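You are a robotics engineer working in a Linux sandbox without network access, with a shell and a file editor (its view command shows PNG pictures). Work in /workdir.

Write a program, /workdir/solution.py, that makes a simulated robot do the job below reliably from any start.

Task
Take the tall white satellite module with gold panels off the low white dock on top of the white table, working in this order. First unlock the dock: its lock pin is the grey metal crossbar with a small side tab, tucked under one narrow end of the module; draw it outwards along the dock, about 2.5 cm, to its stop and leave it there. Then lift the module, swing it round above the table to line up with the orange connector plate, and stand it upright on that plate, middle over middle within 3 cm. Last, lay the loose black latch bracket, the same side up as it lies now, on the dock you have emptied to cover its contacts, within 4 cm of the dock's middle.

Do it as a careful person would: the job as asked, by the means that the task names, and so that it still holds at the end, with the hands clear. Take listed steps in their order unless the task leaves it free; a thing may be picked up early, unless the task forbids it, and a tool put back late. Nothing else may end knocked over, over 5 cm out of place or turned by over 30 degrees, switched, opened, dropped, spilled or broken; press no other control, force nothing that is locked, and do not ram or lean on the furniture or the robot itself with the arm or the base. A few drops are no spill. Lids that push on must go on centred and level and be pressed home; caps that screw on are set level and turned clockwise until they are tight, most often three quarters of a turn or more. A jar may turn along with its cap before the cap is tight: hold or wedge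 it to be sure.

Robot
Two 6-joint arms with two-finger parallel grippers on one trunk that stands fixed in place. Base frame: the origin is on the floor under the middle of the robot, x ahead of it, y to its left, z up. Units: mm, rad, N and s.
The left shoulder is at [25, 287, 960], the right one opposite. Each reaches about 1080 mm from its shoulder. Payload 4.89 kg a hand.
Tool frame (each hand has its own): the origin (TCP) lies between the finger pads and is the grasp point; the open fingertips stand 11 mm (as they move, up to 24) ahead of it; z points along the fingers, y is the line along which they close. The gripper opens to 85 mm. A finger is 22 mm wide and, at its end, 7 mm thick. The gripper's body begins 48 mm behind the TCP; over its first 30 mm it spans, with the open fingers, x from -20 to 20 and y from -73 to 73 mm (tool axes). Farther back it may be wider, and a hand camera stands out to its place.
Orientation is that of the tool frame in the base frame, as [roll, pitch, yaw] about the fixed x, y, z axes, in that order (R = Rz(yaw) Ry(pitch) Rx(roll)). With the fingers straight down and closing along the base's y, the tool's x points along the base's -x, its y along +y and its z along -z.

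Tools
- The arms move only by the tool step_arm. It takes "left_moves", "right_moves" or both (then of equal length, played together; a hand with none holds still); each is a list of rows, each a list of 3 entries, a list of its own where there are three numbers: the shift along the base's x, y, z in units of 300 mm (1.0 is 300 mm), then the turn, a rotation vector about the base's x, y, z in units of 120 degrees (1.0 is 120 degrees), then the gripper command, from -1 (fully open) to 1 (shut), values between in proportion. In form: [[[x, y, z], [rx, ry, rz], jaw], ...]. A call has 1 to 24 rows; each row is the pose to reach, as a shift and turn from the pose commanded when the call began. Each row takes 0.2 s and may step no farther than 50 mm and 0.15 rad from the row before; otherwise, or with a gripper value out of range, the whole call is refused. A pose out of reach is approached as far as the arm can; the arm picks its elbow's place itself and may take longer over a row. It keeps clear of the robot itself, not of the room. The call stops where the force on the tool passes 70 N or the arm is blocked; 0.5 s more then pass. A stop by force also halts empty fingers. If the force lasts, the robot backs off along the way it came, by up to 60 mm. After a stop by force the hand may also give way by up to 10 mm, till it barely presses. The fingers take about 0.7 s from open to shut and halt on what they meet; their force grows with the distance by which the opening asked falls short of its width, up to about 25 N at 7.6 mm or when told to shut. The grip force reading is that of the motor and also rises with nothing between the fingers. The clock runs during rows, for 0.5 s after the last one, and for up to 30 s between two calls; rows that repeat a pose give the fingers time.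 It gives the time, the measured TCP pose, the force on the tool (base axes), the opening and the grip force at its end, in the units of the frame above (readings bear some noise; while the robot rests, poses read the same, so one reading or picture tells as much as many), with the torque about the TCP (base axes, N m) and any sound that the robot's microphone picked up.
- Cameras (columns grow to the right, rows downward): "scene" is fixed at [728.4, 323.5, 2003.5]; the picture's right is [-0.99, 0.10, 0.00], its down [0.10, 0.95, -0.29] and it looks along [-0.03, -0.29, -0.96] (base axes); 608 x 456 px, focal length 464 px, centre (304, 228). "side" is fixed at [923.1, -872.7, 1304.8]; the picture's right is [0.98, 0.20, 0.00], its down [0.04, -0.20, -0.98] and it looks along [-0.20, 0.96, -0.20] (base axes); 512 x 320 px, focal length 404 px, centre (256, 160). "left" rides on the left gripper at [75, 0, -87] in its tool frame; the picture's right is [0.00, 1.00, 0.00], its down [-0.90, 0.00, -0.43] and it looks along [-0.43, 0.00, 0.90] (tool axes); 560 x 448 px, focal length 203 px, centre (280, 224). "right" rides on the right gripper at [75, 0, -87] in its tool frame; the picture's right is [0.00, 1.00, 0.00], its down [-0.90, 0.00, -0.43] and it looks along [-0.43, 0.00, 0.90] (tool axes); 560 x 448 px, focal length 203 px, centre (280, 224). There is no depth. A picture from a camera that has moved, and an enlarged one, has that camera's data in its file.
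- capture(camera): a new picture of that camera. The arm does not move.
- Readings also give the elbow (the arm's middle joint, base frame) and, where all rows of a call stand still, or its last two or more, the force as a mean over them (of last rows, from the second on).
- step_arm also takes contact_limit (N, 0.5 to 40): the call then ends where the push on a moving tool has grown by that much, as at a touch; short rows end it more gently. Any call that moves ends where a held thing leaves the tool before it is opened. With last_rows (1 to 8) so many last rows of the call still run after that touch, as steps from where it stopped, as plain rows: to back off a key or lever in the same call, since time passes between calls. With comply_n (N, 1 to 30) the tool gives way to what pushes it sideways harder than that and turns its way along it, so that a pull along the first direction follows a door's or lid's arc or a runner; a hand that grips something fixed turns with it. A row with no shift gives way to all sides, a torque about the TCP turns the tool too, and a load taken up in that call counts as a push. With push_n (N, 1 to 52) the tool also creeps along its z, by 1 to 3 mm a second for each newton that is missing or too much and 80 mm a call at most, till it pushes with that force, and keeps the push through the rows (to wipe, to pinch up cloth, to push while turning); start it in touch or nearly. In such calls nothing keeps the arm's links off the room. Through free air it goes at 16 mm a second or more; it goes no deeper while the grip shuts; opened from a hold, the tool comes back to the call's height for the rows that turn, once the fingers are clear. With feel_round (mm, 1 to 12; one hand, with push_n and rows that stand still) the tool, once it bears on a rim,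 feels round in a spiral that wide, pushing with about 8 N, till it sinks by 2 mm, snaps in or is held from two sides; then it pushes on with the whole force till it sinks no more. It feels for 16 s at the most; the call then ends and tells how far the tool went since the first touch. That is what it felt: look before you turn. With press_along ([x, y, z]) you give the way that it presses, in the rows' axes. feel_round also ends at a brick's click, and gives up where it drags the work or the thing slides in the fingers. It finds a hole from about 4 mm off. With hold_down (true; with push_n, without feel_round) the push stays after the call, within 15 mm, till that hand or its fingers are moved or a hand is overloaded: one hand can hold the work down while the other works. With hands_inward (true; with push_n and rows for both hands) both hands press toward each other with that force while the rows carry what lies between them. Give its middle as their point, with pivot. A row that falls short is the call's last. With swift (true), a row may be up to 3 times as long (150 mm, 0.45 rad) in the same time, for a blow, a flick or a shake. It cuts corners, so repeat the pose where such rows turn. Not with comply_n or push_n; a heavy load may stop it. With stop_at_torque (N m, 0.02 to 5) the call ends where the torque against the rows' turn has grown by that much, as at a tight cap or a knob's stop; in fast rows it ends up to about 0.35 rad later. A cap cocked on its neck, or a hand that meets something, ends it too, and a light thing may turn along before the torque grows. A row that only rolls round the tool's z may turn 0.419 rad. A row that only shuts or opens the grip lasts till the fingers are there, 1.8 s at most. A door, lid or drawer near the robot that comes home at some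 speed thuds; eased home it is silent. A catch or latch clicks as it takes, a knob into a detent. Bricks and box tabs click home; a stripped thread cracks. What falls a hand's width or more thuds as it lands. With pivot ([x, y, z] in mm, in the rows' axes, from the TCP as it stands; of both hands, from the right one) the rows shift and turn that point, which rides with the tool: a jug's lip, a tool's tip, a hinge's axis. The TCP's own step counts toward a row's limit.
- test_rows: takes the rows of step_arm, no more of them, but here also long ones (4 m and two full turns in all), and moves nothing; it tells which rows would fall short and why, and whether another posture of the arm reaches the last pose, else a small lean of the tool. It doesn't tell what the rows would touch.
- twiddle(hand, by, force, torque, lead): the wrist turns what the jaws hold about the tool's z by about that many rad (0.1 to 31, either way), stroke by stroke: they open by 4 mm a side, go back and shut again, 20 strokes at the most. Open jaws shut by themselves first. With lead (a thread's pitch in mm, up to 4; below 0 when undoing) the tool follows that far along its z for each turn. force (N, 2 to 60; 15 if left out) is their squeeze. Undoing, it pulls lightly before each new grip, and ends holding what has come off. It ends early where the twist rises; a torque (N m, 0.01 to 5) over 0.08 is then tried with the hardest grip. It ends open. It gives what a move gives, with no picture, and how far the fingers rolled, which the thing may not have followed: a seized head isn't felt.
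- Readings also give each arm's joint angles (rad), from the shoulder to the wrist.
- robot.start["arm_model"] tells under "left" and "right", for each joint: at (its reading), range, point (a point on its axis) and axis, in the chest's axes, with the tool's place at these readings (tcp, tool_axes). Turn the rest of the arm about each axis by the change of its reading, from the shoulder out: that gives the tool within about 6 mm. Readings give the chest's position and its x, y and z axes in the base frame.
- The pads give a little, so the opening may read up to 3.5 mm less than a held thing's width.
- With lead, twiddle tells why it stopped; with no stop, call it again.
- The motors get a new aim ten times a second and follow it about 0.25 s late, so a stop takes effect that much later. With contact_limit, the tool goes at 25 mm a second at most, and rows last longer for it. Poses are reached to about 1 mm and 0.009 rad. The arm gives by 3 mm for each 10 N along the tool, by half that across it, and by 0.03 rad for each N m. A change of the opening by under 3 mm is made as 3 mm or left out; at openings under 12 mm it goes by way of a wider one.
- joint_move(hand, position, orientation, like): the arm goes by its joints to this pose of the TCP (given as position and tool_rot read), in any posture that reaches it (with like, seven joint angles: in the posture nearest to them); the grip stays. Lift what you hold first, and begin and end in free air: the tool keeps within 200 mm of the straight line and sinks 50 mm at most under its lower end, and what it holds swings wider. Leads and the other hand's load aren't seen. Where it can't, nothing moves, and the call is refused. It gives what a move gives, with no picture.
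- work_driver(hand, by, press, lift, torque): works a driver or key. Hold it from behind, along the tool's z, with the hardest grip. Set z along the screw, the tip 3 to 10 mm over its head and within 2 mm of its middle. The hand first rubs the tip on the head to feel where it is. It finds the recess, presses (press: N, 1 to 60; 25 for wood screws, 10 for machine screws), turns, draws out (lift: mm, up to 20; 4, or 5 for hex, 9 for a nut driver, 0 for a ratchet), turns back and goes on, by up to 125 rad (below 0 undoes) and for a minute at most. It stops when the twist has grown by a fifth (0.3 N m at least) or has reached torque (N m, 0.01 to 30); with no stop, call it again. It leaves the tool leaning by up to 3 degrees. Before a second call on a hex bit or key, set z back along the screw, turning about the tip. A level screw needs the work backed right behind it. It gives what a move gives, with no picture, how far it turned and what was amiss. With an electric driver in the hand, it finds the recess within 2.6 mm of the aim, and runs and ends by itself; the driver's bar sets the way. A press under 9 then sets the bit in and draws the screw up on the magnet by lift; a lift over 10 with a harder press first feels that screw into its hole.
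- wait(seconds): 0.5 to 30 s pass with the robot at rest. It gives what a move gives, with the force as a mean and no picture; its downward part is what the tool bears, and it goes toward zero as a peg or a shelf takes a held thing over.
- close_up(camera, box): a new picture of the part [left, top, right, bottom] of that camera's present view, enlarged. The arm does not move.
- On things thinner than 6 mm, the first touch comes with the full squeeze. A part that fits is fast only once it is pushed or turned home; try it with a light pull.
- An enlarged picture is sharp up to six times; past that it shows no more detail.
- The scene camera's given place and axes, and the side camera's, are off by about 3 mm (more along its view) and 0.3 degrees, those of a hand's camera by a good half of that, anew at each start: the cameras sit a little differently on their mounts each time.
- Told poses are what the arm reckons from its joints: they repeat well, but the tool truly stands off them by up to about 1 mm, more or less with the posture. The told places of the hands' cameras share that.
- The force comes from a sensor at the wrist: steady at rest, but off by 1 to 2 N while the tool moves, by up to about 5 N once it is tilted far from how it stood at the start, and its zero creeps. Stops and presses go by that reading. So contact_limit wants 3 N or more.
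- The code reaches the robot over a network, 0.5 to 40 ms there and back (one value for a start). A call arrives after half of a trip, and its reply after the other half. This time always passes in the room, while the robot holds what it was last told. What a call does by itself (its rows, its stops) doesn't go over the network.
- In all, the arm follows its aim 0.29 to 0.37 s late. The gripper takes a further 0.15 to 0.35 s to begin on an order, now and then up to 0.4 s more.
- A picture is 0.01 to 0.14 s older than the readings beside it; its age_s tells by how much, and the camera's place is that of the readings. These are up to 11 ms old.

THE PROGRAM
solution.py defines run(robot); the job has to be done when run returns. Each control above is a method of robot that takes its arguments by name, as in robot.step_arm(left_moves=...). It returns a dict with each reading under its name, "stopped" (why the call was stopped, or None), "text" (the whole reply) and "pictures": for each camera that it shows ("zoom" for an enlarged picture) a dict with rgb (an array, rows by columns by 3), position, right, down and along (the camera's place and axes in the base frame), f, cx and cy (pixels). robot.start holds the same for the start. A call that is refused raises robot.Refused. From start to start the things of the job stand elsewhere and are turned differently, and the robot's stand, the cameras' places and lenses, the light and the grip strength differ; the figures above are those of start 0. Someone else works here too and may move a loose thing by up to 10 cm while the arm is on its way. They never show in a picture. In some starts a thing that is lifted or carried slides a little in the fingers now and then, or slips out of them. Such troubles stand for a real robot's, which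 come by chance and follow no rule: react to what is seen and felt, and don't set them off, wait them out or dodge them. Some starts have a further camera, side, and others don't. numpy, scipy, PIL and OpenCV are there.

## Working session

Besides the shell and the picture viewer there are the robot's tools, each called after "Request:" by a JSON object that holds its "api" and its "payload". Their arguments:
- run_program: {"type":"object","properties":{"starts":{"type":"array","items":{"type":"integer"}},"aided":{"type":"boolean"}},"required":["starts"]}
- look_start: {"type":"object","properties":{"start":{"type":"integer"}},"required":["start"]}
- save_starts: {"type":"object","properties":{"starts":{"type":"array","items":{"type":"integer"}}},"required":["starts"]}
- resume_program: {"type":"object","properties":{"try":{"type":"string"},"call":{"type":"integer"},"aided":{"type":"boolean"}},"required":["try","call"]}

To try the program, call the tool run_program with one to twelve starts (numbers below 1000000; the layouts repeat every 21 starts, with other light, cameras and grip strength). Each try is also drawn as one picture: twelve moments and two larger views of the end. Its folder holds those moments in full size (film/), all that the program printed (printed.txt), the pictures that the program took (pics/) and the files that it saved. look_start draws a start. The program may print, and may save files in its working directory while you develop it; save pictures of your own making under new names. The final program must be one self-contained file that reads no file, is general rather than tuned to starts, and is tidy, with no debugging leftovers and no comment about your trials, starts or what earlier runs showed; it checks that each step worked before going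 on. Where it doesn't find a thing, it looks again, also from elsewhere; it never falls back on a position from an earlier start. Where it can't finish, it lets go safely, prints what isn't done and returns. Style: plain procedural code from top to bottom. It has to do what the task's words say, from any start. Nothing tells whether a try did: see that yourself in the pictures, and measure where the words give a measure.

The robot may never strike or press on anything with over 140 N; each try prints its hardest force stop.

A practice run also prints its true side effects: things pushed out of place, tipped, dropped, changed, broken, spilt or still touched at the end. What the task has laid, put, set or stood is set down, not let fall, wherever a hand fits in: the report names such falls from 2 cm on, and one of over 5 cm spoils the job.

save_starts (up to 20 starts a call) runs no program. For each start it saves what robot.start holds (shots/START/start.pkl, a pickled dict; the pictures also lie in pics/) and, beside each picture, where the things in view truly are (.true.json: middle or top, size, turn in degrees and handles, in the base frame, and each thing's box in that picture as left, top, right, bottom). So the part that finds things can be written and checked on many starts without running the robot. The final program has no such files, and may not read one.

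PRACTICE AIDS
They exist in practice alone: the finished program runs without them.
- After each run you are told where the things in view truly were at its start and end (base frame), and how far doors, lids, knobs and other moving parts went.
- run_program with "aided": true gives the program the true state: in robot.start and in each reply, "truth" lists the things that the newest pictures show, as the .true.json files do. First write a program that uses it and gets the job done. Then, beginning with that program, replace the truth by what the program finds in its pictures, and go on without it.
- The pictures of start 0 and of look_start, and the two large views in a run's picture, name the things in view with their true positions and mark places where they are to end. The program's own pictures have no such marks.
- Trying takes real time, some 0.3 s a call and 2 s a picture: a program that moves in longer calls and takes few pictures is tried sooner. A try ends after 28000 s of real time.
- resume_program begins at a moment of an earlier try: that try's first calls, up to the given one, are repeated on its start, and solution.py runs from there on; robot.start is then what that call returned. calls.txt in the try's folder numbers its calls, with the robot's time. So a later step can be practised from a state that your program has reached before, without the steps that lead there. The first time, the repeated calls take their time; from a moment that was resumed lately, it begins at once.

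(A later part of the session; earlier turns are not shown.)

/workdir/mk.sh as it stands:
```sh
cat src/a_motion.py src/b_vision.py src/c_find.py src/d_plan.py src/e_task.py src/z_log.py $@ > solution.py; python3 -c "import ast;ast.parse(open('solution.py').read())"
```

Request:
{"api": "run_program", "payload": {"starts": [467,468,469,470,471,473,474,475,476,478,479,480]}}

```text
start 467: the program ran to its end; ended at 185 s after 76 calls; force stops 0; side effects: none; picture: runs/087_start467/film.png
truly, at the start (base frame, mm): corner dock lock pin middle [832.0, 383.0, 985.0], slid to 26.0 (shut 0.0, open 26.0); satellite module middle [815.0, 447.0, 1100.0], turned -62.0 degrees; spare connector plate middle [474.0, 581.0, 942.0], turned -52.0 degrees; small latch bracket middle [717.0, 267.0, 930.0], turned 67.0 degrees; corner dock middle [815.0, 447.0, 956.0], turned -62.0 degrees
truly, at the end (base frame, mm): corner dock lock pin middle [844.0, 360.0, 985.0], slid to -0.0 (shut 0.0, open 26.0); satellite module middle [485.0, 589.0, 1072.0], turned -52.0 degrees; spare connector plate middle [474.0, 581.0, 942.0], turned -52.0 degrees; small latch bracket middle [814.0, 448.0, 1005.0], turned 118.0 degrees; corner dock middle [815.0, 447.0, 956.0], turned -62.0 degrees
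truly, parts that move: corner dock lock pin slides from 0 (shut) to 26 (open) mm: 26 at the start, -0 to 26 on the way, -0 at the end; corner dock contact block slides from 0 (shut) to 3 (open) mm: -0 at the start, -0 to -0 on the way, -0 at the end

start 468: the program ran to its end; ended at 265 s after 110 calls; force stops 0; side effects: none; picture: runs/087_start468/film.png
truly, at the start (base frame, mm): corner dock lock pin middle [859.0, -246.0, 985.0], slid to 26.0 (shut 0.0, open 26.0); satellite module middle [892.0, -189.0, 1100.0], turned -107.0 degrees; spare connector plate middle [700.0, 91.0, 942.0], turned -30.0 degrees; small latch bracket middle [692.0, -188.0, 930.0], turned -34.0 degrees; corner dock middle [892.0, -189.0, 956.0], turned -107.0 degrees
truly, at the end (base frame, mm): corner dock lock pin middle [852.0, -271.0, 985.0], slid to -0.0 (shut 0.0, open 26.0); satellite module middle [707.0, 100.0, 1072.0], turned -30.0 degrees; spare connector plate middle [700.0, 91.0, 942.0], turned -30.0 degrees; small latch bracket middle [896.0, -195.0, 1005.0], turned 72.0 degrees; corner dock middle [892.0, -189.0, 956.0], turned -107.0 degrees
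truly, parts that move: corner dock lock pin slides from 0 (shut) to 26 (open) mm: 26 at the start, -0 to 26 on the way, -0 at the end; corner dock contact block slides from 0 (shut) to 3 (open) mm: -0 at the start, -0 to 1.5 on the way, -0 at the end

start 469: the program ran to its end; ended at 268 s after 101 calls; force stops 0; side effects: none; picture: runs/087_start469/film.png
truly, at the start (base frame, mm): corner dock lock pin middle [789.0, -529.0, 985.0], slid to 26.0 (shut 0.0, open 26.0); satellite module middle [822.0, -472.0, 1100.0], turned -107.0 degrees; spare connector plate middle [813.0, 3.0, 942.0], turned -110.0 degrees; small latch bracket middle [632.0, -398.0, 930.0], turned -21.0 degrees; corner dock middle [822.0, -472.0, 956.0], turned -107.0 degrees
truly, at the end (base frame, mm): corner dock lock pin middle [781.0, -554.0, 985.0], slid to -0.0 (shut 0.0, open 26.0); satellite module middle [823.0, 1.0, 1072.0], turned -110.0 degrees; spare connector plate middle [813.0, 3.0, 942.0], turned -110.0 degrees; small latch bracket middle [822.0, -474.0, 1005.0], turned 73.0 degrees; corner dock middle [822.0, -472.0, 956.0], turned -107.0 degrees
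truly, parts that move: corner dock lock pin slides from 0 (shut) to 26 (open) mm: 26 at the start, -0 to 26 on the way, -0 at the end; corner dock contact block slides from 0 (shut) to 3 (open) mm: -0 at the start, -0 to 1.7 on the way, -0 at the end

start 470: the program ran to its end; ended at 194 s after 80 calls; force stops 0; side effects: none; picture: runs/087_start470/film.png
truly, at the start (base frame, mm): corner dock lock pin middle [932.0, 183.0, 985.0], slid to 26.0 (shut 0.0, open 26.0); satellite module middle [915.0, 247.0, 1100.0], turned -62.0 degrees; spare connector plate middle [585.0, 409.0, 942.0], turned -67.0 degrees; small latch bracket middle [732.0, 95.0, 930.0], turned 163.0 degrees; corner dock middle [915.0, 247.0, 956.0], turned -62.0 degrees
truly, at the end (base frame, mm): corner dock lock pin middle [944.0, 160.0, 985.0], slid to -0.0 (shut 0.0, open 26.0); satellite module middle [595.0, 413.0, 1072.0], turned -66.0 degrees; spare connector plate middle [585.0, 409.0, 942.0], turned -67.0 degrees; small latch bracket middle [914.0, 244.0, 1005.0], turned 118.0 degrees; corner dock middle [915.0, 247.0, 956.0], turned -62.0 degrees
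truly, parts that move: corner dock lock pin slides from 0 (shut) to 26 (open) mm: 26 at the start, -0 to 26 on the way, -0 at the end; corner dock contact block slides from 0 (shut) to 3 (open) mm: -0 at the start, -0 to -0 on the way, -0 at the end

start 471: the program ran to its end; ended at 202 s after 78 calls; force stops 0; side effects: none; picture: runs/087_start471/film.png
truly, at the start (base frame, mm): corner dock lock pin middle [860.0, -458.0, 985.0], slid to 26.0 (shut 0.0, open 26.0); satellite module middle [893.0, -401.0, 1100.0], turned -107.0 degrees; spare connector plate middle [774.0, 88.0, 942.0], turned -81.0 degrees; small latch bracket middle [680.0, -312.0, 930.0], turned -23.0 degrees; corner dock middle [893.0, -401.0, 956.0], turned -107.0 degrees
truly, at the end (base frame, mm): corner dock lock pin middle [852.0, -483.0, 985.0], slid to -0.0 (shut 0.0, open 26.0); satellite module middle [785.0, 87.0, 1072.0], turned -81.0 degrees; spare connector plate middle [774.0, 87.0, 942.0], turned -81.0 degrees; small latch bracket middle [891.0, -397.0, 1005.0], turned 73.0 degrees; corner dock middle [893.0, -401.0, 956.0], turned -107.0 degrees
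truly, parts that move: corner dock lock pin slides from 0 (shut) to 26 (open) mm: 26 at the start, -0 to 26 on the way, -0 at the end; corner dock contact block slides from 0 (shut) to 3 (open) mm: -0 at the start, -0 to -0 on the way, -0 at the end

start 473: the program ran to its end; ended at 191 s after 79 calls; force stops 0; side effects: none; picture: runs/087_start473/film.png
truly, at the start (base frame, mm): corner dock lock pin middle [733.0, 18.0, 985.0], slid to 26.0 (shut 0.0, open 26.0); satellite module middle [797.0, 35.0, 1100.0], turned -152.0 degrees; spare connector plate middle [903.0, 341.0, 942.0], turned -127.0 degrees; small latch bracket middle [559.0, 158.0, 930.0], turned 162.0 degrees; corner dock middle [797.0, 35.0, 956.0], turned -152.0 degrees; connector plate middle [597.0, -230.0, 942.0], turned -92.0 degrees
truly, at the end (base frame, mm): corner dock lock pin middle [710.0, 6.0, 985.0], slid to -0.0 (shut 0.0, open 26.0); satellite module middle [910.0, 333.0, 1072.0], turned -126.0 degrees; spare connector plate middle [903.0, 341.0, 942.0], turned -127.0 degrees; small latch bracket middle [796.0, 33.0, 1005.0], turned 28.0 degrees; corner dock middle [797.0, 35.0, 956.0], turned -152.0 degrees
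truly, parts that move: corner dock lock pin slides from 0 (shut) to 26 (open) mm: 26 at the start, -0 to 26 on the way, -0 at the end; corner dock contact block slides from 0 (shut) to 3 (open) mm: -0 at the start, -0 to -0 on the way, -0 at the end

start 474: the program ran to its end; ended at 301 s after 125 calls; force stops 0; side effects: none; picture: runs/087_start474/film.png
truly, at the start (base frame, mm): corner dock lock pin middle [859.0, -317.0, 985.0], slid to 26.0 (shut 0.0, open 26.0); satellite module middle [892.0, -260.0, 1100.0], turned -107.0 degrees; spare connector plate middle [740.0, 139.0, 942.0], turned 145.0 degrees; small latch bracket middle [739.0, -189.0, 930.0], turned -122.0 degrees; corner dock middle [892.0, -260.0, 956.0], turned -107.0 degrees
truly, at the end (base frame, mm): corner dock lock pin middle [852.0, -342.0, 985.0], slid to -0.0 (shut 0.0, open 26.0); satellite module middle [741.0, 142.0, 1089.0], turned -30.0 degrees; spare connector plate middle [740.0, 139.0, 942.0], turned 145.0 degrees; small latch bracket middle [895.0, -251.0, 1005.0], turned 70.0 degrees; corner dock middle [892.0, -260.0, 956.0], turned -107.0 degrees
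truly, parts that move: corner dock lock pin slides from 0 (shut) to 26 (open) mm: 26 at the start, -0 to 26 on the way, -0 at the end; corner dock contact block slides from 0 (shut) to 3 (open) mm: -0 at the start, -0 to -0 on the way, -0 at the end

start 475: the program ran to its end; ended at 278 s after 106 calls; force stops 0; side effects: none; picture: runs/087_start475/film.png
truly, at the start (base frame, mm): corner dock lock pin middle [789.0, -529.0, 985.0], slid to 26.0 (shut 0.0, open 26.0); satellite module middle [822.0, -472.0, 1100.0], turned -107.0 degrees; spare connector plate middle [870.0, 78.0, 942.0], turned -178.0 degrees; small latch bracket middle [653.0, -285.0, 930.0], turned 127.0 degrees; corner dock middle [822.0, -472.0, 956.0], turned -107.0 degrees
truly, at the end (base frame, mm): corner dock lock pin middle [781.0, -554.0, 985.0], slid to -0.0 (shut 0.0, open 26.0); satellite module middle [868.0, 67.0, 1072.0], turned -178.0 degrees; spare connector plate middle [870.0, 78.0, 942.0], turned -178.0 degrees; small latch bracket middle [821.0, -473.0, 1005.0], turned 72.0 degrees; corner dock middle [822.0, -472.0, 956.0], turned -107.0 degrees
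truly, parts that move: corner dock lock pin slides from 0 (shut) to 26 (open) mm: 26 at the start, -0 to 26 on the way, -0 at the end; corner dock contact block slides from 0 (shut) to 3 (open) mm: -0 at the start, -0 to 1.5 on the way, -0 at the end

start 476: the program ran to its end; ended at 196 s after 78 calls; force stops 0; side effects: none; picture: runs/087_start476/film.png
truly, at the start (base frame, mm): corner dock lock pin middle [860.0, -600.0, 985.0], slid to 26.0 (shut 0.0, open 26.0); satellite module middle [893.0, -542.0, 1100.0], turned -107.0 degrees; spare connector plate middle [853.0, 0.0, 942.0], turned 137.0 degrees; small latch bracket middle [682.0, -434.0, 930.0], turned 137.0 degrees; corner dock middle [893.0, -542.0, 956.0], turned -107.0 degrees
truly, at the end (base frame, mm): corner dock lock pin middle [852.0, -625.0, 985.0], slid to -0.0 (shut 0.0, open 26.0); satellite module middle [856.0, 2.0, 1089.0], turned -48.0 degrees; spare connector plate middle [853.0, 0.0, 942.0], turned 137.0 degrees; small latch bracket middle [897.0, -538.0, 1005.0], turned 73.0 degrees; corner dock middle [893.0, -542.0, 956.0], turned -107.0 degrees
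truly, parts that move: corner dock lock pin slides from 0 (shut) to 26 (open) mm: 26 at the start, -0 to 26 on the way, -0 at the end; corner dock contact block slides from 0 (shut) to 3 (open) mm: -0 at the start, -0 to -0 on the way, -0 at the end

start 478: the program ran to its end; ended at 266 s after 109 calls; force stops 0; side effects: none; picture: runs/087_start478/film.png
truly, at the start (base frame, mm): corner dock lock pin middle [860.0, -317.0, 985.0], slid to 26.0 (shut 0.0, open 26.0); satellite module middle [893.0, -259.0, 1100.0], turned -107.0 degrees; spare connector plate middle [752.0, 192.0, 942.0], turned -171.0 degrees; small latch bracket middle [767.0, -157.0, 930.0], turned 16.0 degrees; corner dock middle [893.0, -259.0, 956.0], turned -107.0 degrees
truly, at the end (base frame, mm): corner dock lock pin middle [852.0, -342.0, 985.0], slid to -0.0 (shut 0.0, open 26.0); satellite module middle [753.0, 181.0, 1072.0], turned -171.0 degrees; spare connector plate middle [752.0, 192.0, 942.0], turned -171.0 degrees; small latch bracket middle [892.0, -262.0, 1005.0], turned 73.0 degrees; corner dock middle [893.0, -259.0, 956.0], turned -107.0 degrees
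truly, parts that move: corner dock lock pin slides from 0 (shut) to 26 (open) mm: 26 at the start, -0 to 26 on the way, -0 at the end; corner dock contact block slides from 0 (shut) to 3 (open) mm: -0 at the start, -0 to 1.3 on the way, -0 at the end

start 479: the program ran to its end; ended at 371 s after 143 calls; force stops 0; side effects: none; picture: runs/087_start479/film.png
truly, at the start (base frame, mm): corner dock lock pin middle [860.0, -388.0, 985.0], slid to 26.0 (shut 0.0, open 26.0); satellite module middle [893.0, -330.0, 1100.0], turned -107.0 degrees; spare connector plate middle [778.0, 210.0, 942.0], turned -43.0 degrees; small latch bracket middle [748.0, -227.0, 930.0], turned 84.0 degrees; corner dock middle [893.0, -330.0, 956.0], turned -107.0 degrees
truly, at the end (base frame, mm): corner dock lock pin middle [852.0, -412.0, 985.0], slid to -0.0 (shut 0.0, open 26.0); satellite module middle [782.0, 227.0, 1072.0], turned -44.0 degrees; spare connector plate middle [774.0, 221.0, 942.0], turned -45.0 degrees; small latch bracket middle [890.0, -330.0, 1005.0], turned 73.0 degrees; corner dock middle [893.0, -330.0, 956.0], turned -107.0 degrees
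truly, parts that move: corner dock lock pin slides from 0 (shut) to 26 (open) mm: 26 at the start, -0 to 26 on the way, -0 at the end; corner dock contact block slides from 0 (shut) to 3 (open) mm: -0 at the start, -0 to 1.6 on the way, -0 at the end

start 480: the program ran to its end; ended at 207 s after 81 calls; force stops 0; side effects: none; picture: runs/087_start480/film.png
truly, at the start (base frame, mm): corner dock lock pin middle [789.0, 107.0, 985.0], slid to 26.0 (shut 0.0, open 26.0); satellite module middle [822.0, 164.0, 1100.0], turned -107.0 degrees; spare connector plate middle [695.0, 575.0, 942.0], turned -154.0 degrees; small latch bracket middle [554.0, 110.0, 930.0], turned 5.0 degrees; corner dock middle [822.0, 164.0, 956.0], turned -107.0 degrees
truly, at the end (base frame, mm): corner dock lock pin middle [781.0, 82.0, 985.0], slid to -0.0 (shut 0.0, open 26.0); satellite module middle [699.0, 564.0, 1072.0], turned -155.0 degrees; spare connector plate middle [695.0, 575.0, 942.0], turned -154.0 degrees; small latch bracket middle [819.0, 162.0, 1005.0], turned 72.0 degrees; corner dock middle [822.0, 164.0, 956.0], turned -107.0 degrees
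truly, parts that move: corner dock lock pin slides from 0 (shut) to 26 (open) mm: 26 at the start, -0 to 26 on the way, -0 at the end; corner dock contact block slides from 0 (shut) to 3 (open) mm: -0 at the start, -0 to -0 on the way, -0 at the end
```

View /workdir/runs/087_start479/film.png

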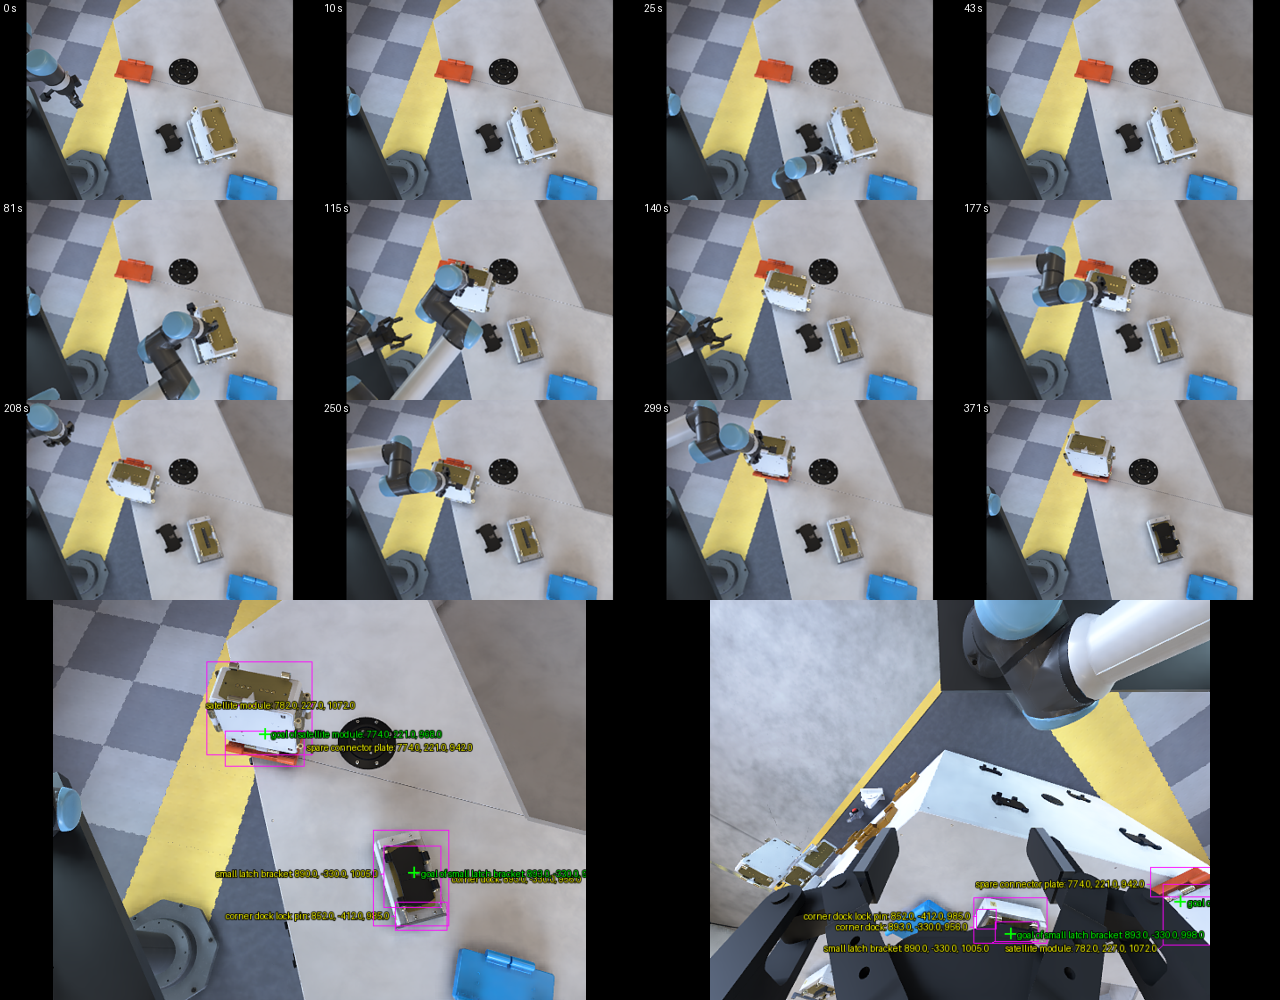

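```bash
cd /workdir; ls runs/087_start479; for d in runs/087_*; do echo $d $(cat $d/printed.txt | wc -c) $(grep -ci "left the tool\|thud" $d/calls.txt); done; sed -n 1,150p runs/087_start479/calls.txt | cut -c1-150
```

```text
calls.txt
film
film.png
pics
printed.txt
solution.py
runs/087_start467 0 0
runs/087_start468 0 0
runs/087_start469 0 0
runs/087_start470 0 0
runs/087_start471 0 0
runs/087_start473 0 0
runs/087_start474 0 0
runs/087_start475 0 0
runs/087_start476 0 0
runs/087_start478 0 0
runs/087_start479 0 0
runs/087_start480 0 0
1 3.4 s step_arm
2 5.3 s step_arm
3 5.4 s capture
4 6.0 s close_up
5 6.1 s close_up
6 6.1 s close_up
7 8.0 s step_arm
8 8.0 s capture
9 8.7 s close_up
10 10.0 s step_arm
11 10.0 s capture
12 10.7 s close_up
13 10.7 s close_up
14 11.3 s capture
15 15.8 s step_arm
16 15.8 s close_up
17 19.4 s step_arm
18 20.9 s step_arm
19 23.1 s step_arm
20 24.7 s step_arm
21 26.8 s step_arm
22 29.1 s step_arm
23 30.4 s step_arm
24 32.8 s step_arm
25 34.1 s step_arm
26 35.8 s step_arm
27 38.8 s step_arm
28 38.9 s close_up
29 42.5 s step_arm
30 42.5 s capture
31 43.1 s close_up
32 65.4 s step_arm
33 66.9 s step_arm
34 68.8 s step_arm
35 70.1 s step_arm
36 74.0 s step_arm
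37 75.4 s step_arm
38 77.5 s step_arm
39 79.0 s step_arm
40 81.3 s step_arm
41 82.7 s step_arm
42 84.6 s step_arm
43 85.7 s step_arm
44 90.3 s step_arm
45 98.8 s step_arm
46 107.2 s step_arm
47 111.0 s step_arm
48 114.5 s step_arm
49 114.5 s close_up
50 118.1 s step_arm
51 118.1 s close_up
52 121.9 s step_arm
53 124.5 s step_arm
54 124.5 s close_up
55 130.1 s step_arm
56 131.4 s step_arm
57 131.4 s close_up
58 134.1 s step_arm
59 136.0 s step_arm
60 140.3 s step_arm
61 141.5 s step_arm
62 141.6 s close_up
63 145.2 s step_arm
64 148.8 s step_arm
65 148.8 s capture
66 149.4 s close_up
67 165.4 s step_arm
68 168.5 s step_arm
69 170.2 s step_arm
70 171.9 s step_arm
71 173.2 s step_arm
72 176.8 s step_arm
73 178.3 s step_arm
74 182.2 s step_arm
75 186.4 s step_arm
76 187.9 s step_arm
77 189.8 s step_arm
78 194.7 s step_arm
79 194.8 s capture
80 195.3 s close_up
81 195.3 s close_up
82 195.4 s close_up
83 201.2 s step_arm
84 204.3 s step_arm
85 204.3 s close_up
86 207.6 s step_arm
87 210.7 s step_arm
88 210.8 s capture
89 215.3 s step_arm
90 215.3 s capture
91 219.6 s step_arm
92 223.6 s step_arm
93 223.6 s capture
94 224.2 s close_up
95 236.9 s step_arm
96 241.0 s step_arm
97 244.9 s step_arm
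98 246.4 s step_arm
99 248.1 s step_arm
100 249.6 s step_arm
101 252.9 s step_arm
102 254.2 s step_arm
103 258.1 s step_arm
104 266.9 s step_arm
105 271.9 s step_arm
106 272.0 s close_up
107 274.4 s step_arm
108 274.4 s close_up
109 276.6 s step_arm
110 276.7 s close_up
111 281.0 s step_arm
112 284.1 s step_arm
113 285.6 s step_arm
114 285.7 s close_up
115 288.8 s step_arm
116 290.3 s step_arm
117 290.3 s close_up
118 292.2 s step_arm
119 294.1 s step_arm
120 298.9 s step_arm
121 302.6 s step_arm
122 302.7 s close_up
123 307.3 s step_arm
124 311.7 s step_arm
125 311.7 s close_up
126 327.6 s step_arm
127 331.2 s step_arm
128 331.2 s close_up
129 332.8 s step_arm
130 335.3 s step_arm
131 337.5 s step_arm
132 339.2 s step_arm
133 344.8 s step_arm
134 350.2 s step_arm
135 352.9 s step_arm
136 354.2 s step_arm
137 356.0 s step_arm
138 358.1 s step_arm
139 358.1 s close_up
140 362.2 s step_arm
141 366.7 s step_arm
142 366.8 s close_up
143 371.4 s step_arm
```

```bash
cd /workdir && for d in runs/087_*; do echo $d captures: $(grep capture $d/calls.txt | awk '{printf "%d ", $2}'); done; ls runs/087_start479/pics | head -50
```

```text
runs/087_start467 captures: 6 7 8 9 38
runs/087_start468 captures: 6 7 8 9 40 157 192
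runs/087_start469 captures: 5 7 8 9 36 85 123
runs/087_start470 captures: 6 7 8 9 40
runs/087_start471 captures: 5 7 8 9 39
runs/087_start473 captures: 5 7 8 9 38
runs/087_start474 captures: 5 6 7 9 38 190 233 274
runs/087_start475 captures: 5 7 8 9 38 134
runs/087_start476 captures: 5 7 8 9 37
runs/087_start478 captures: 5 7 8 9 38 132
runs/087_start479 captures: 5 8 10 11 42 148 194 210 215 223
runs/087_start480 captures: 5 8 9 10 39
000_left.json
000_left.png
000_right.json
000_right.png
000_scene.json
000_scene.png
000_side.json
000_side.png
004_scene.json
004_scene.png
005_zoom.json
005_zoom.png
006_zoom.json
006_zoom.png
007_zoom.json
007_zoom.png
009_scene.json
009_scene.png
010_zoom.json
010_zoom.png
012_scene.json
012_scene.png
013_zoom.json
013_zoom.png
014_zoom.json
014_zoom.png
015_scene.json
015_scene.png
017_zoom.json
017_zoom.png
033_zoom.json
033_zoom.png
036_scene.json
036_scene.png
037_zoom.json
037_zoom.png
062_zoom.json
062_zoom.png
064_zoom.json
064_zoom.png
068_zoom.json
068_zoom.png
072_zoom.json
072_zoom.png
078_zoom.json
078_zoom.png
082_scene.json
082_scene.png
083_zoom.json
083_zoom.png
```

Request:
{"api": "run_program", "payload": {"starts": [481,482,483,484,485,486,487,488,489,490,493,498]}}

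```text
start 481: the program ran to its end; ended at 200 s after 83 calls; force stops 0; side effects: none; picture: runs/088_start481/film.png
truly, at the start (base frame, mm): corner dock lock pin middle [859.0, 37.0, 985.0], slid to 26.0 (shut 0.0, open 26.0); satellite module middle [892.0, 94.0, 1100.0], turned -107.0 degrees; spare connector plate middle [756.0, 552.0, 942.0], turned -157.0 degrees; small latch bracket middle [783.0, 227.0, 930.0], turned 93.0 degrees; corner dock middle [892.0, 94.0, 956.0], turned -107.0 degrees
truly, at the end (base frame, mm): corner dock lock pin middle [852.0, 12.0, 985.0], slid to -0.0 (shut 0.0, open 26.0); satellite module middle [759.0, 542.0, 1072.0], turned -157.0 degrees; spare connector plate middle [756.0, 552.0, 942.0], turned -157.0 degrees; small latch bracket middle [893.0, 94.0, 1005.0], turned 73.0 degrees; corner dock middle [892.0, 94.0, 956.0], turned -107.0 degrees
truly, parts that move: corner dock lock pin slides from 0 (shut) to 26 (open) mm: 26 at the start, -0 to 26 on the way, -0 at the end; corner dock contact block slides from 0 (shut) to 3 (open) mm: -0 at the start, -0 to 1.2 on the way, -0 at the end

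start 482: the program ran to its end; ended at 421 s after 155 calls; force stops 0; side effects: none; picture: runs/088_start482/film.png
truly, at the start (base frame, mm): corner dock lock pin middle [860.0, -246.0, 985.0], slid to 26.0 (shut 0.0, open 26.0); satellite module middle [892.0, -189.0, 1100.0], turned -107.0 degrees; spare connector plate middle [901.0, 403.0, 942.0], turned 103.0 degrees; small latch bracket middle [740.0, -174.0, 930.0], turned 110.0 degrees; corner dock middle [892.0, -189.0, 956.0], turned -107.0 degrees
truly, at the end (base frame, mm): corner dock lock pin middle [852.0, -271.0, 985.0], slid to -0.0 (shut 0.0, open 26.0); satellite module middle [904.0, 401.0, 1089.0], turned -82.0 degrees; spare connector plate middle [901.0, 403.0, 942.0], turned 103.0 degrees; small latch bracket middle [892.0, -189.0, 1005.0], turned 73.0 degrees; corner dock middle [892.0, -189.0, 956.0], turned -107.0 degrees
truly, parts that move: corner dock lock pin slides from 0 (shut) to 26 (open) mm: 26 at the start, -0 to 26 on the way, -0 at the end; corner dock contact block slides from 0 (shut) to 3 (open) mm: -0 at the start, -0 to 1.7 on the way, -0 at the end

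start 483: the program ran to its end; ended at 348 s after 140 calls; force stops 0; side effects: none; picture: runs/088_start483/film.png
truly, at the start (base frame, mm): corner dock lock pin middle [930.0, -175.0, 985.0], slid to 26.0 (shut 0.0, open 26.0); satellite module middle [963.0, -118.0, 1100.0], turned -107.0 degrees; spare connector plate middle [848.0, 316.0, 942.0], turned -91.0 degrees; small latch bracket middle [738.0, -164.0, 930.0], turned 56.0 degrees; corner dock middle [963.0, -118.0, 956.0], turned -107.0 degrees
truly, at the end (base frame, mm): corner dock lock pin middle [922.0, -200.0, 985.0], slid to -0.0 (shut 0.0, open 26.0); satellite module middle [859.0, 315.0, 1072.0], turned -91.0 degrees; spare connector plate middle [848.0, 316.0, 942.0], turned -91.0 degrees; small latch bracket middle [963.0, -118.0, 1005.0], turned 63.0 degrees; corner dock middle [963.0, -118.0, 956.0], turned -107.0 degrees
truly, parts that move: corner dock lock pin slides from 0 (shut) to 26 (open) mm: 26 at the start, -0 to 26 on the way, -0 at the end; corner dock contact block slides from 0 (shut) to 3 (open) mm: -0 at the start, -0 to 1.5 on the way, -0 at the end

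start 484: the program ran to its end; ended at 224 s after 86 calls; force stops 0; side effects: none; picture: runs/088_start484/film.png
truly, at the start (base frame, mm): corner dock lock pin middle [859.0, 37.0, 985.0], slid to 26.0 (shut 0.0, open 26.0); satellite module middle [892.0, 94.0, 1100.0], turned -107.0 degrees; spare connector plate middle [812.0, 670.0, 942.0], turned -78.0 degrees; small latch bracket middle [699.0, 144.0, 930.0], turned -107.0 degrees; corner dock middle [892.0, 94.0, 956.0], turned -107.0 degrees
truly, at the end (base frame, mm): corner dock lock pin middle [852.0, 12.0, 985.0], slid to 0.0 (shut 0.0, open 26.0); satellite module middle [821.0, 670.0, 1072.0], turned -77.0 degrees; spare connector plate middle [812.0, 670.0, 942.0], turned -78.0 degrees; small latch bracket middle [891.0, 98.0, 1005.0], turned -117.0 degrees; corner dock middle [892.0, 94.0, 956.0], turned -107.0 degrees
truly, parts that move: corner dock lock pin slides from 0 (shut) to 26 (open) mm: 26 at the start, -0 to 26 on the way, 0 at the end; corner dock contact block slides from 0 (shut) to 3 (open) mm: -0 at the start, -0 to -0 on the way, -0 at the end

start 485: the program ran to its end; ended at 275 s after 112 calls; force stops 0; side effects: none; picture: runs/088_start485/film.png
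truly, at the start (base frame, mm): corner dock lock pin middle [859.0, -246.0, 985.0], slid to 26.0 (shut 0.0, open 26.0); satellite module middle [892.0, -189.0, 1100.0], turned -107.0 degrees; spare connector plate middle [779.0, 361.0, 942.0], turned -50.0 degrees; small latch bracket middle [634.0, -242.0, 930.0], turned -178.0 degrees; corner dock middle [892.0, -189.0, 956.0], turned -107.0 degrees
truly, at the end (base frame, mm): corner dock lock pin middle [852.0, -271.0, 985.0], slid to -0.0 (shut 0.0, open 26.0); satellite module middle [790.0, 367.0, 1072.0], turned -50.0 degrees; spare connector plate middle [779.0, 361.0, 942.0], turned -50.0 degrees; small latch bracket middle [894.0, -188.0, 1005.0], turned 73.0 degrees; corner dock middle [892.0, -189.0, 956.0], turned -107.0 degrees
truly, parts that move: corner dock lock pin slides from 0 (shut) to 26 (open) mm: 26 at the start, -0 to 26 on the way, -0 at the end; corner dock contact block slides from 0 (shut) to 3 (open) mm: -0 at the start, -0 to 1.5 on the way, -0 at the end

start 486: the program ran to its end; ended at 259 s after 108 calls; force stops 0; side effects: none; picture: runs/088_start486/film.png
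truly, at the start (base frame, mm): corner dock lock pin middle [1001.0, -246.0, 985.0], slid to 26.0 (shut 0.0, open 26.0); satellite module middle [1034.0, -189.0, 1100.0], turned -107.0 degrees; spare connector plate middle [967.0, 184.0, 942.0], turned -72.0 degrees; small latch bracket middle [832.0, -214.0, 930.0], turned -153.0 degrees; corner dock middle [1034.0, -189.0, 956.0], turned -107.0 degrees
truly, at the end (base frame, mm): corner dock lock pin middle [993.0, -271.0, 985.0], slid to 0.0 (shut 0.0, open 26.0); satellite module middle [978.0, 187.0, 1072.0], turned -72.0 degrees; spare connector plate middle [967.0, 184.0, 942.0], turned -72.0 degrees; small latch bracket middle [1035.0, -187.0, 1005.0], turned -106.0 degrees; corner dock middle [1034.0, -189.0, 956.0], turned -107.0 degrees
truly, parts that move: corner dock lock pin slides from 0 (shut) to 26 (open) mm: 26 at the start, -0 to 26 on the way, 0 at the end; corner dock contact block slides from 0 (shut) to 3 (open) mm: -0 at the start, -0 to 2.4 on the way, -0 at the end

start 487: the program ran to its end; ended at 300 s after 114 calls; force stops 0; side effects: none; picture: runs/088_start487/film.png
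truly, at the start (base frame, mm): corner dock lock pin middle [860.0, -246.0, 985.0], slid to 26.0 (shut 0.0, open 26.0); satellite module middle [892.0, -189.0, 1100.0], turned -107.0 degrees; spare connector plate middle [764.0, 268.0, 942.0], turned -32.0 degrees; small latch bracket middle [747.0, -30.0, 930.0], turned -180.0 degrees; corner dock middle [892.0, -189.0, 956.0], turned -107.0 degrees
truly, at the end (base frame, mm): corner dock lock pin middle [852.0, -271.0, 985.0], slid to -0.0 (shut 0.0, open 26.0); satellite module middle [769.0, 276.0, 1072.0], turned -33.0 degrees; spare connector plate middle [764.0, 268.0, 942.0], turned -32.0 degrees; small latch bracket middle [896.0, -187.0, 1005.0], turned 72.0 degrees; corner dock middle [892.0, -189.0, 956.0], turned -107.0 degrees
truly, parts that move: corner dock lock pin slides from 0 (shut) to 26 (open) mm: 26 at the start, -0 to 26 on the way, -0 at the end; corner dock contact block slides from 0 (shut) to 3 (open) mm: -0 at the start, -0 to 1.6 on the way, -0 at the end

start 488: the program ran to its end; ended at 185 s after 77 calls; force stops 0; side effects: none; picture: runs/088_start488/film.png
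truly, at the start (base frame, mm): corner dock lock pin middle [832.0, 383.0, 985.0], slid to 26.0 (shut 0.0, open 26.0); satellite module middle [815.0, 447.0, 1100.0], turned -62.0 degrees; spare connector plate middle [474.0, 581.0, 942.0], turned -52.0 degrees; small latch bracket middle [717.0, 267.0, 930.0], turned 67.0 degrees; corner dock middle [815.0, 447.0, 956.0], turned -62.0 degrees
truly, at the end (base frame, mm): corner dock lock pin middle [844.0, 360.0, 985.0], slid to -0.0 (shut 0.0, open 26.0); satellite module middle [484.0, 587.0, 1072.0], turned -52.0 degrees; spare connector plate middle [474.0, 581.0, 942.0], turned -52.0 degrees; small latch bracket middle [812.0, 443.0, 1005.0], turned 118.0 degrees; corner dock middle [815.0, 447.0, 956.0], turned -62.0 degrees
truly, parts that move: corner dock lock pin slides from 0 (shut) to 26 (open) mm: 26 at the start, -0 to 26 on the way, -0 at the end; corner dock contact block slides from 0 (shut) to 3 (open) mm: -0 at the start, -0 to -0 on the way, -0 at the end

start 489: the program ran to its end; ended at 246 s after 97 calls; force stops 0; side effects: none; picture: runs/088_start489/film.png
truly, at the start (base frame, mm): corner dock lock pin middle [859.0, -246.0, 985.0], slid to 26.0 (shut 0.0, open 26.0); satellite module middle [892.0, -189.0, 1100.0], turned -107.0 degrees; spare connector plate middle [700.0, 91.0, 942.0], turned -30.0 degrees; small latch bracket middle [692.0, -188.0, 930.0], turned -34.0 degrees; corner dock middle [892.0, -189.0, 956.0], turned -107.0 degrees
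truly, at the end (base frame, mm): corner dock lock pin middle [852.0, -271.0, 985.0], slid to -0.0 (shut 0.0, open 26.0); satellite module middle [708.0, 101.0, 1072.0], turned -30.0 degrees; spare connector plate middle [700.0, 91.0, 942.0], turned -30.0 degrees; small latch bracket middle [888.0, -185.0, 1005.0], turned 73.0 degrees; corner dock middle [892.0, -189.0, 956.0], turned -107.0 degrees
truly, parts that move: corner dock lock pin slides from 0 (shut) to 26 (open) mm: 26 at the start, -0 to 26 on the way, -0 at the end; corner dock contact block slides from 0 (shut) to 3 (open) mm: -0 at the start, -0 to 1.5 on the way, -0 at the end

start 490: the program ran to its end; ended at 180 s after 78 calls; force stops 0; side effects: none; picture: runs/088_start490/film.png
truly, at the start (base frame, mm): corner dock lock pin middle [789.0, -529.0, 985.0], slid to 26.0 (shut 0.0, open 26.0); satellite module middle [822.0, -472.0, 1100.0], turned -107.0 degrees; spare connector plate middle [813.0, 3.0, 942.0], turned -110.0 degrees; small latch bracket middle [631.0, -398.0, 930.0], turned -21.0 degrees; corner dock middle [822.0, -472.0, 956.0], turned -107.0 degrees
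truly, at the end (base frame, mm): corner dock lock pin middle [781.0, -554.0, 985.0], slid to -0.0 (shut 0.0, open 26.0); satellite module middle [823.0, -4.0, 1072.0], turned -110.0 degrees; spare connector plate middle [813.0, 3.0, 942.0], turned -110.0 degrees; small latch bracket middle [821.0, -472.0, 1005.0], turned 73.0 degrees; corner dock middle [822.0, -472.0, 956.0], turned -107.0 degrees
truly, parts that move: corner dock lock pin slides from 0 (shut) to 26 (open) mm: 26 at the start, -0 to 26 on the way, -0 at the end; corner dock contact block slides from 0 (shut) to 3 (open) mm: -0 at the start, -0 to -0 on the way, -0 at the end

start 493: the program ran to its end; ended at 356 s after 90 calls; force stops 0; side effects: module tipped; module was dropped, not set down; picture: runs/088_start493/film.png
truly, at the start (base frame, mm): corner dock lock pin middle [930.0, -105.0, 985.0], slid to 26.0 (shut 0.0, open 26.0); satellite module middle [963.0, -47.0, 1100.0], turned -107.0 degrees; spare connector plate middle [855.0, 360.0, 942.0], turned -119.0 degrees; small latch bracket middle [800.0, 28.0, 930.0], turned -154.0 degrees; corner dock middle [963.0, -47.0, 956.0], turned -107.0 degrees
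truly, at the end (base frame, mm): corner dock lock pin middle [923.0, -127.0, 985.0], slid to 3.0 (shut 0.0, open 26.0); satellite module middle [654.0, 25.0, 974.0], turned -130.0 degrees; spare connector plate middle [855.0, 360.0, 942.0], turned -119.0 degrees; small latch bracket middle [808.0, 5.0, 930.0], turned -170.0 degrees; corner dock middle [963.0, -47.0, 956.0], turned -107.0 degrees
truly, parts that move: corner dock lock pin slides from 0 (shut) to 26 (open) mm: 26 at the start, -0 to 26 on the way, 3 at the end
Stopped: the module was not found. Not done: stand the module on the plate; lay the bracket on the dock; check that the module still stands on the plate

start 498: the program ran to its end; ended at 510 s after 196 calls; force stops 0; side effects: none; picture: runs/088_start498/film.png
truly, at the start (base frame, mm): corner dock lock pin middle [1001.0, -246.0, 985.0], slid to 26.0 (shut 0.0, open 26.0); satellite module middle [1034.0, -189.0, 1100.0], turned -107.0 degrees; spare connector plate middle [942.0, 350.0, 942.0], turned 40.0 degrees; small latch bracket middle [813.0, -115.0, 930.0], turned 178.0 degrees; corner dock middle [1034.0, -189.0, 956.0], turned -107.0 degrees
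truly, at the end (base frame, mm): corner dock lock pin middle [993.0, -271.0, 985.0], slid to 0.0 (shut 0.0, open 26.0); satellite module middle [944.0, 348.0, 1089.0], turned -134.0 degrees; spare connector plate middle [942.0, 350.0, 942.0], turned 40.0 degrees; small latch bracket middle [1035.0, -186.0, 1005.0], turned 73.0 degrees; corner dock middle [1034.0, -189.0, 956.0], turned -107.0 degrees
truly, parts that move: corner dock lock pin slides from 0 (shut) to 26 (open) mm: 26 at the start, -0 to 26 on the way, 0 at the end; corner dock contact block slides from 0 (shut) to 3 (open) mm: -0 at the start, -0 to 1.8 on the way, -0 at the end
```

View /workdir/runs/088_start493/film.png

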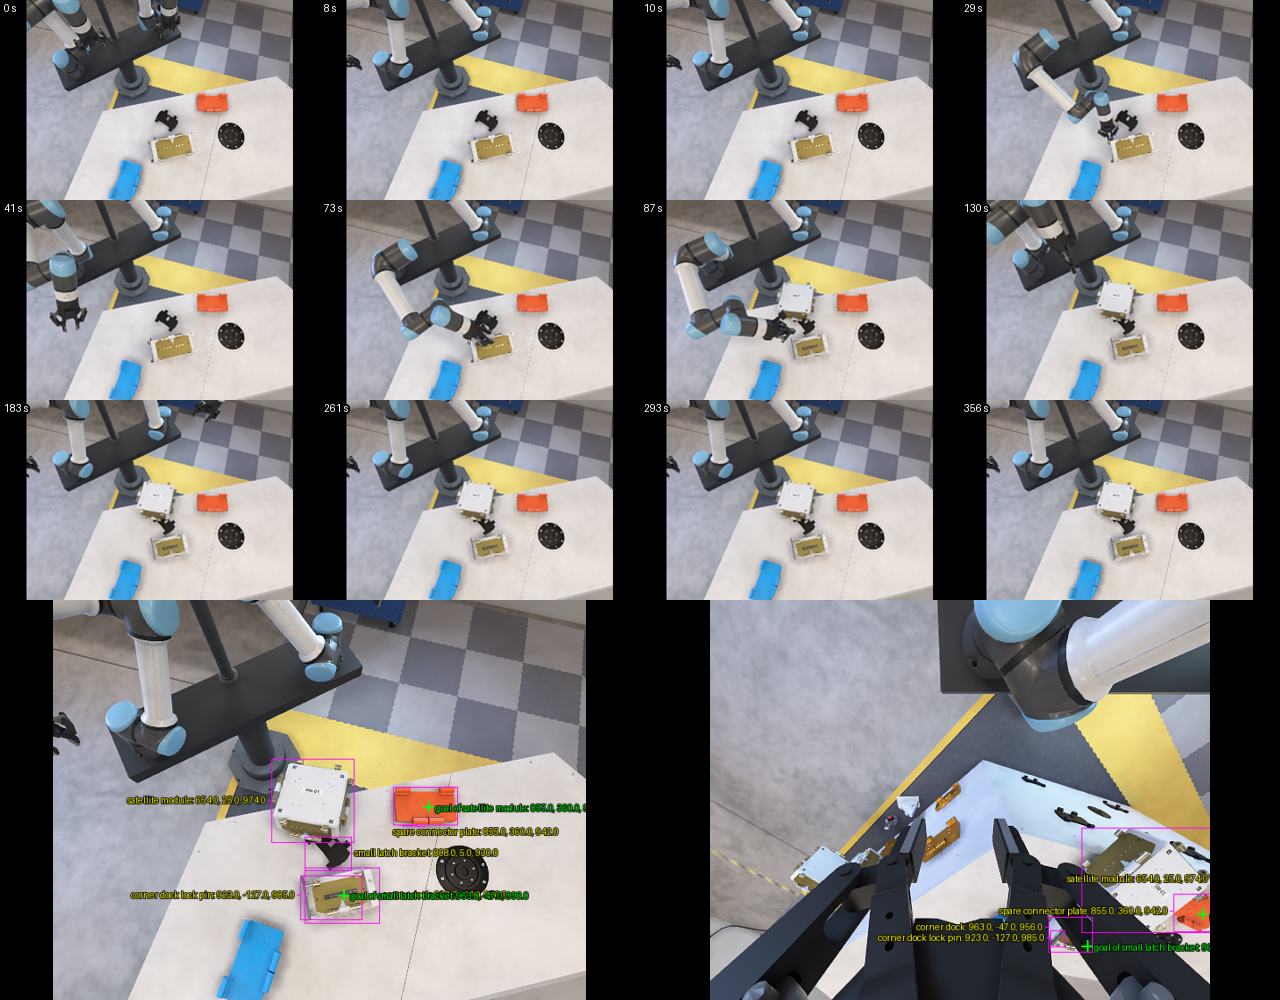

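```bash
cd /workdir; sed -n 28,92p runs/088_start493/calls.txt | tr '\n' ';'; echo; for d in runs/088_*; do echo $d captures: $(grep capture $d/calls.txt | awk '{printf "%d ", $2}'); done; ls runs/088_start493/film
```

```text
28 38.0 s step_arm;29 38.0 s close_up;30 41.2 s step_arm;31 44.2 s step_arm;32 44.2 s capture;33 44.9 s close_up;34 66.8 s step_arm;35 69.8 s step_arm;36 71.2 s step_arm;37 73.1 s step_arm;38 74.3 s step_arm;39 76.9 s step_arm;40 78.1 s step_arm;41 82.2 s step_arm;42 87.2 s step_arm;43 89.5 s step_arm;44 91.3 s step_arm;45 95.8 s step_arm;46 95.8 s capture;47 96.4 s close_up;48 96.5 s close_up;49 96.5 s close_up;50 130.2 s step_arm;51 130.2 s capture;52 130.8 s close_up;53 130.9 s close_up;54 164.5 s step_arm;55 168.4 s step_arm;56 168.5 s capture;57 169.1 s close_up;58 183.4 s step_arm;59 186.6 s step_arm;60 186.7 s close_up;61 192.3 s step_arm;62 192.3 s capture;63 193.2 s close_up;64 193.2 s close_up;65 193.3 s close_up;66 226.9 s step_arm;67 227.0 s capture;68 227.6 s close_up;69 227.6 s close_up;70 261.2 s step_arm;71 265.2 s step_arm;72 265.2 s capture;73 265.9 s close_up;74 276.7 s step_arm;75 280.2 s step_arm;76 283.4 s step_arm;77 283.4 s close_up;78 287.1 s step_arm;79 287.2 s close_up;80 292.9 s step_arm;81 295.8 s step_arm;82 295.8 s capture;83 296.4 s close_up;84 319.6 s step_arm;85 322.5 s step_arm;86 322.5 s capture;87 323.2 s close_up;88 323.2 s close_up;89 355.4 s step_arm;90 356.3 s step_arm;
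runs/088_start481 captures: 5 7 9 10 40
runs/088_start482 captures: 5 7 8 9 40 91 103 190 317 371
runs/088_start483 captures: 5 7 8 10 42 130 250 287
runs/088_start484 captures: 5 8 9 11 41
runs/088_start485 captures: 5 7 8 9 39 125
runs/088_start486 captures: 5 7 8 9 42 115
runs/088_start487 captures: 5 7 8 10 41 130
runs/088_start488 captures: 5 7 8 9 38
runs/088_start489 captures: 5 6 7 8 39 166
runs/088_start490 captures: 5 7 8 9 37
runs/088_start493 captures: 5 7 8 10 44 95 130 168 192 227 265 295 322
runs/088_start498 captures: 5 8 9 11 42 128 251 300 349 402 446
00_0s.png
01_8s.png
02_10s.png
03_29s.png
04_41s.png
05_73s.png
06_87s.png
07_130s.png
08_183s.png
09_261s.png
10_293s.png
11_356s.png
```

```bash
cd /workdir && cp solution.py final_087.py && sh mk.sh && cat lg.sh sm.sh gs.py | head -60
```

```text
# usage: lg.sh run start [from] [to]
grep -v -e 'tab ' -e pull1 -e pull2 -e 'on plate' runs/$1_start$2/log.txt | sed 's/stopped in row \([0-9]*\) ([a-z]* hand): the/r\1/; s/np.float64(\([0-9]*\)[.0-9]*)/\1/; s/ sw -\?0.0 nod -\?0.0//; s/module/M/; s/bracket/B/; s/ right / R /; s/ left / L /' | cut -c1-165 | sed -n "${3:-1},${4:-200}p"
# usage: sm.sh run  -> short summary per start
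for d in runs/$1_start*; do s=${d##*start}; echo "== $s L$((s%21)) N$(grep -m1 'tab ' $d/log.txt | sed 's/.* N //') nudge $(grep -m1 nudge $d/log.txt | awk '{print $5}')"; sh lg.sh $1 $s | grep -e plan -e '!!' -e slid -e early -e back -e STOP -e 'no view' -e plain -e why -e askew | sed 's/watch M \([LR]\) \[[^]]*\]/w\1/; s/\[[0-9. -]*yaw[^]]*\]//; s/| F.*//' | cut -c1-110 | awk '/slid/{if(n++>0)next} /plan/{n=0} {printf "%s; ", $0} END{print ""}'; done
import glob,re,sys
rows=[]
for d in sorted(glob.glob('runs/0[6-9]*_start*')):
    try: L=open(d+'/log.txt').read().split('\n')
    except: continue
    cur=None
    for l in L:
        m=re.match(r'(\d+)s ',l)
        if not m: continue
        t=int(m.group(1))
        g=re.search(r"plan .*?\('(.)', \((\d+), (-?\d+), (\d+), (\d+)\)",l)
        if g: lab=tuple(int(x) for x in g.groups()[1:])
        if 'bar shut' in l:
            if cur is None or cur['done']: cur=dict(d=d[5:8]+':'+d.split('start')[1],lab=lab,done=False,slid=None,drop=None,n=0); rows.append(cur)
            cur['t']=t; cur['n']+=1; cur['N']=float(re.search(r' N (\S+)',l).group(1))
        if cur and not cur['done']:
            s=re.search(r'slid \[\s*(\S+)\s+(\S+)\s+(\S+)\s*\] (\S+)',l)
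            if s and cur['slid'] is None: cur['slid']=(float(s.group(3)),float(s.group(4)))
            if 'release' in l:
                cur['done']=True
                if re.search(r'op 0.0',l): cur['drop']=t-cur['t']
import numpy as np
for name,f in [('lean<=20',lambda r:abs(r['lab'][1])<=20),('lean30',lambda r:abs(r['lab'][1])==30),('lean>=40',lambda r:abs(r['lab'][1])>=40)]:
    for lo,hi in ((0,24),(24,30),(30,60)):
        R=[r for r in rows if f(r) and lo<=r['N']<hi]
        S=np.array([r['slid'] for r in R if r['slid']]).reshape(-1,2)
        print(name,lo,hi,len(R),'drops',[(r['d'],r['drop']) for r in R if r['drop'] is not None],'slid z',np.percentile(S[:,0],[0,50]).round(1) if len(S) else '', 'sw',np.percentile(S[:,1],[50,100]).round(1) if len(S) else '')
for r in rows:
    if abs(r['lab'][1])>=40: print(r['d'],r['lab'],r['N'],r['n'],r['slid'],r['drop'])
```

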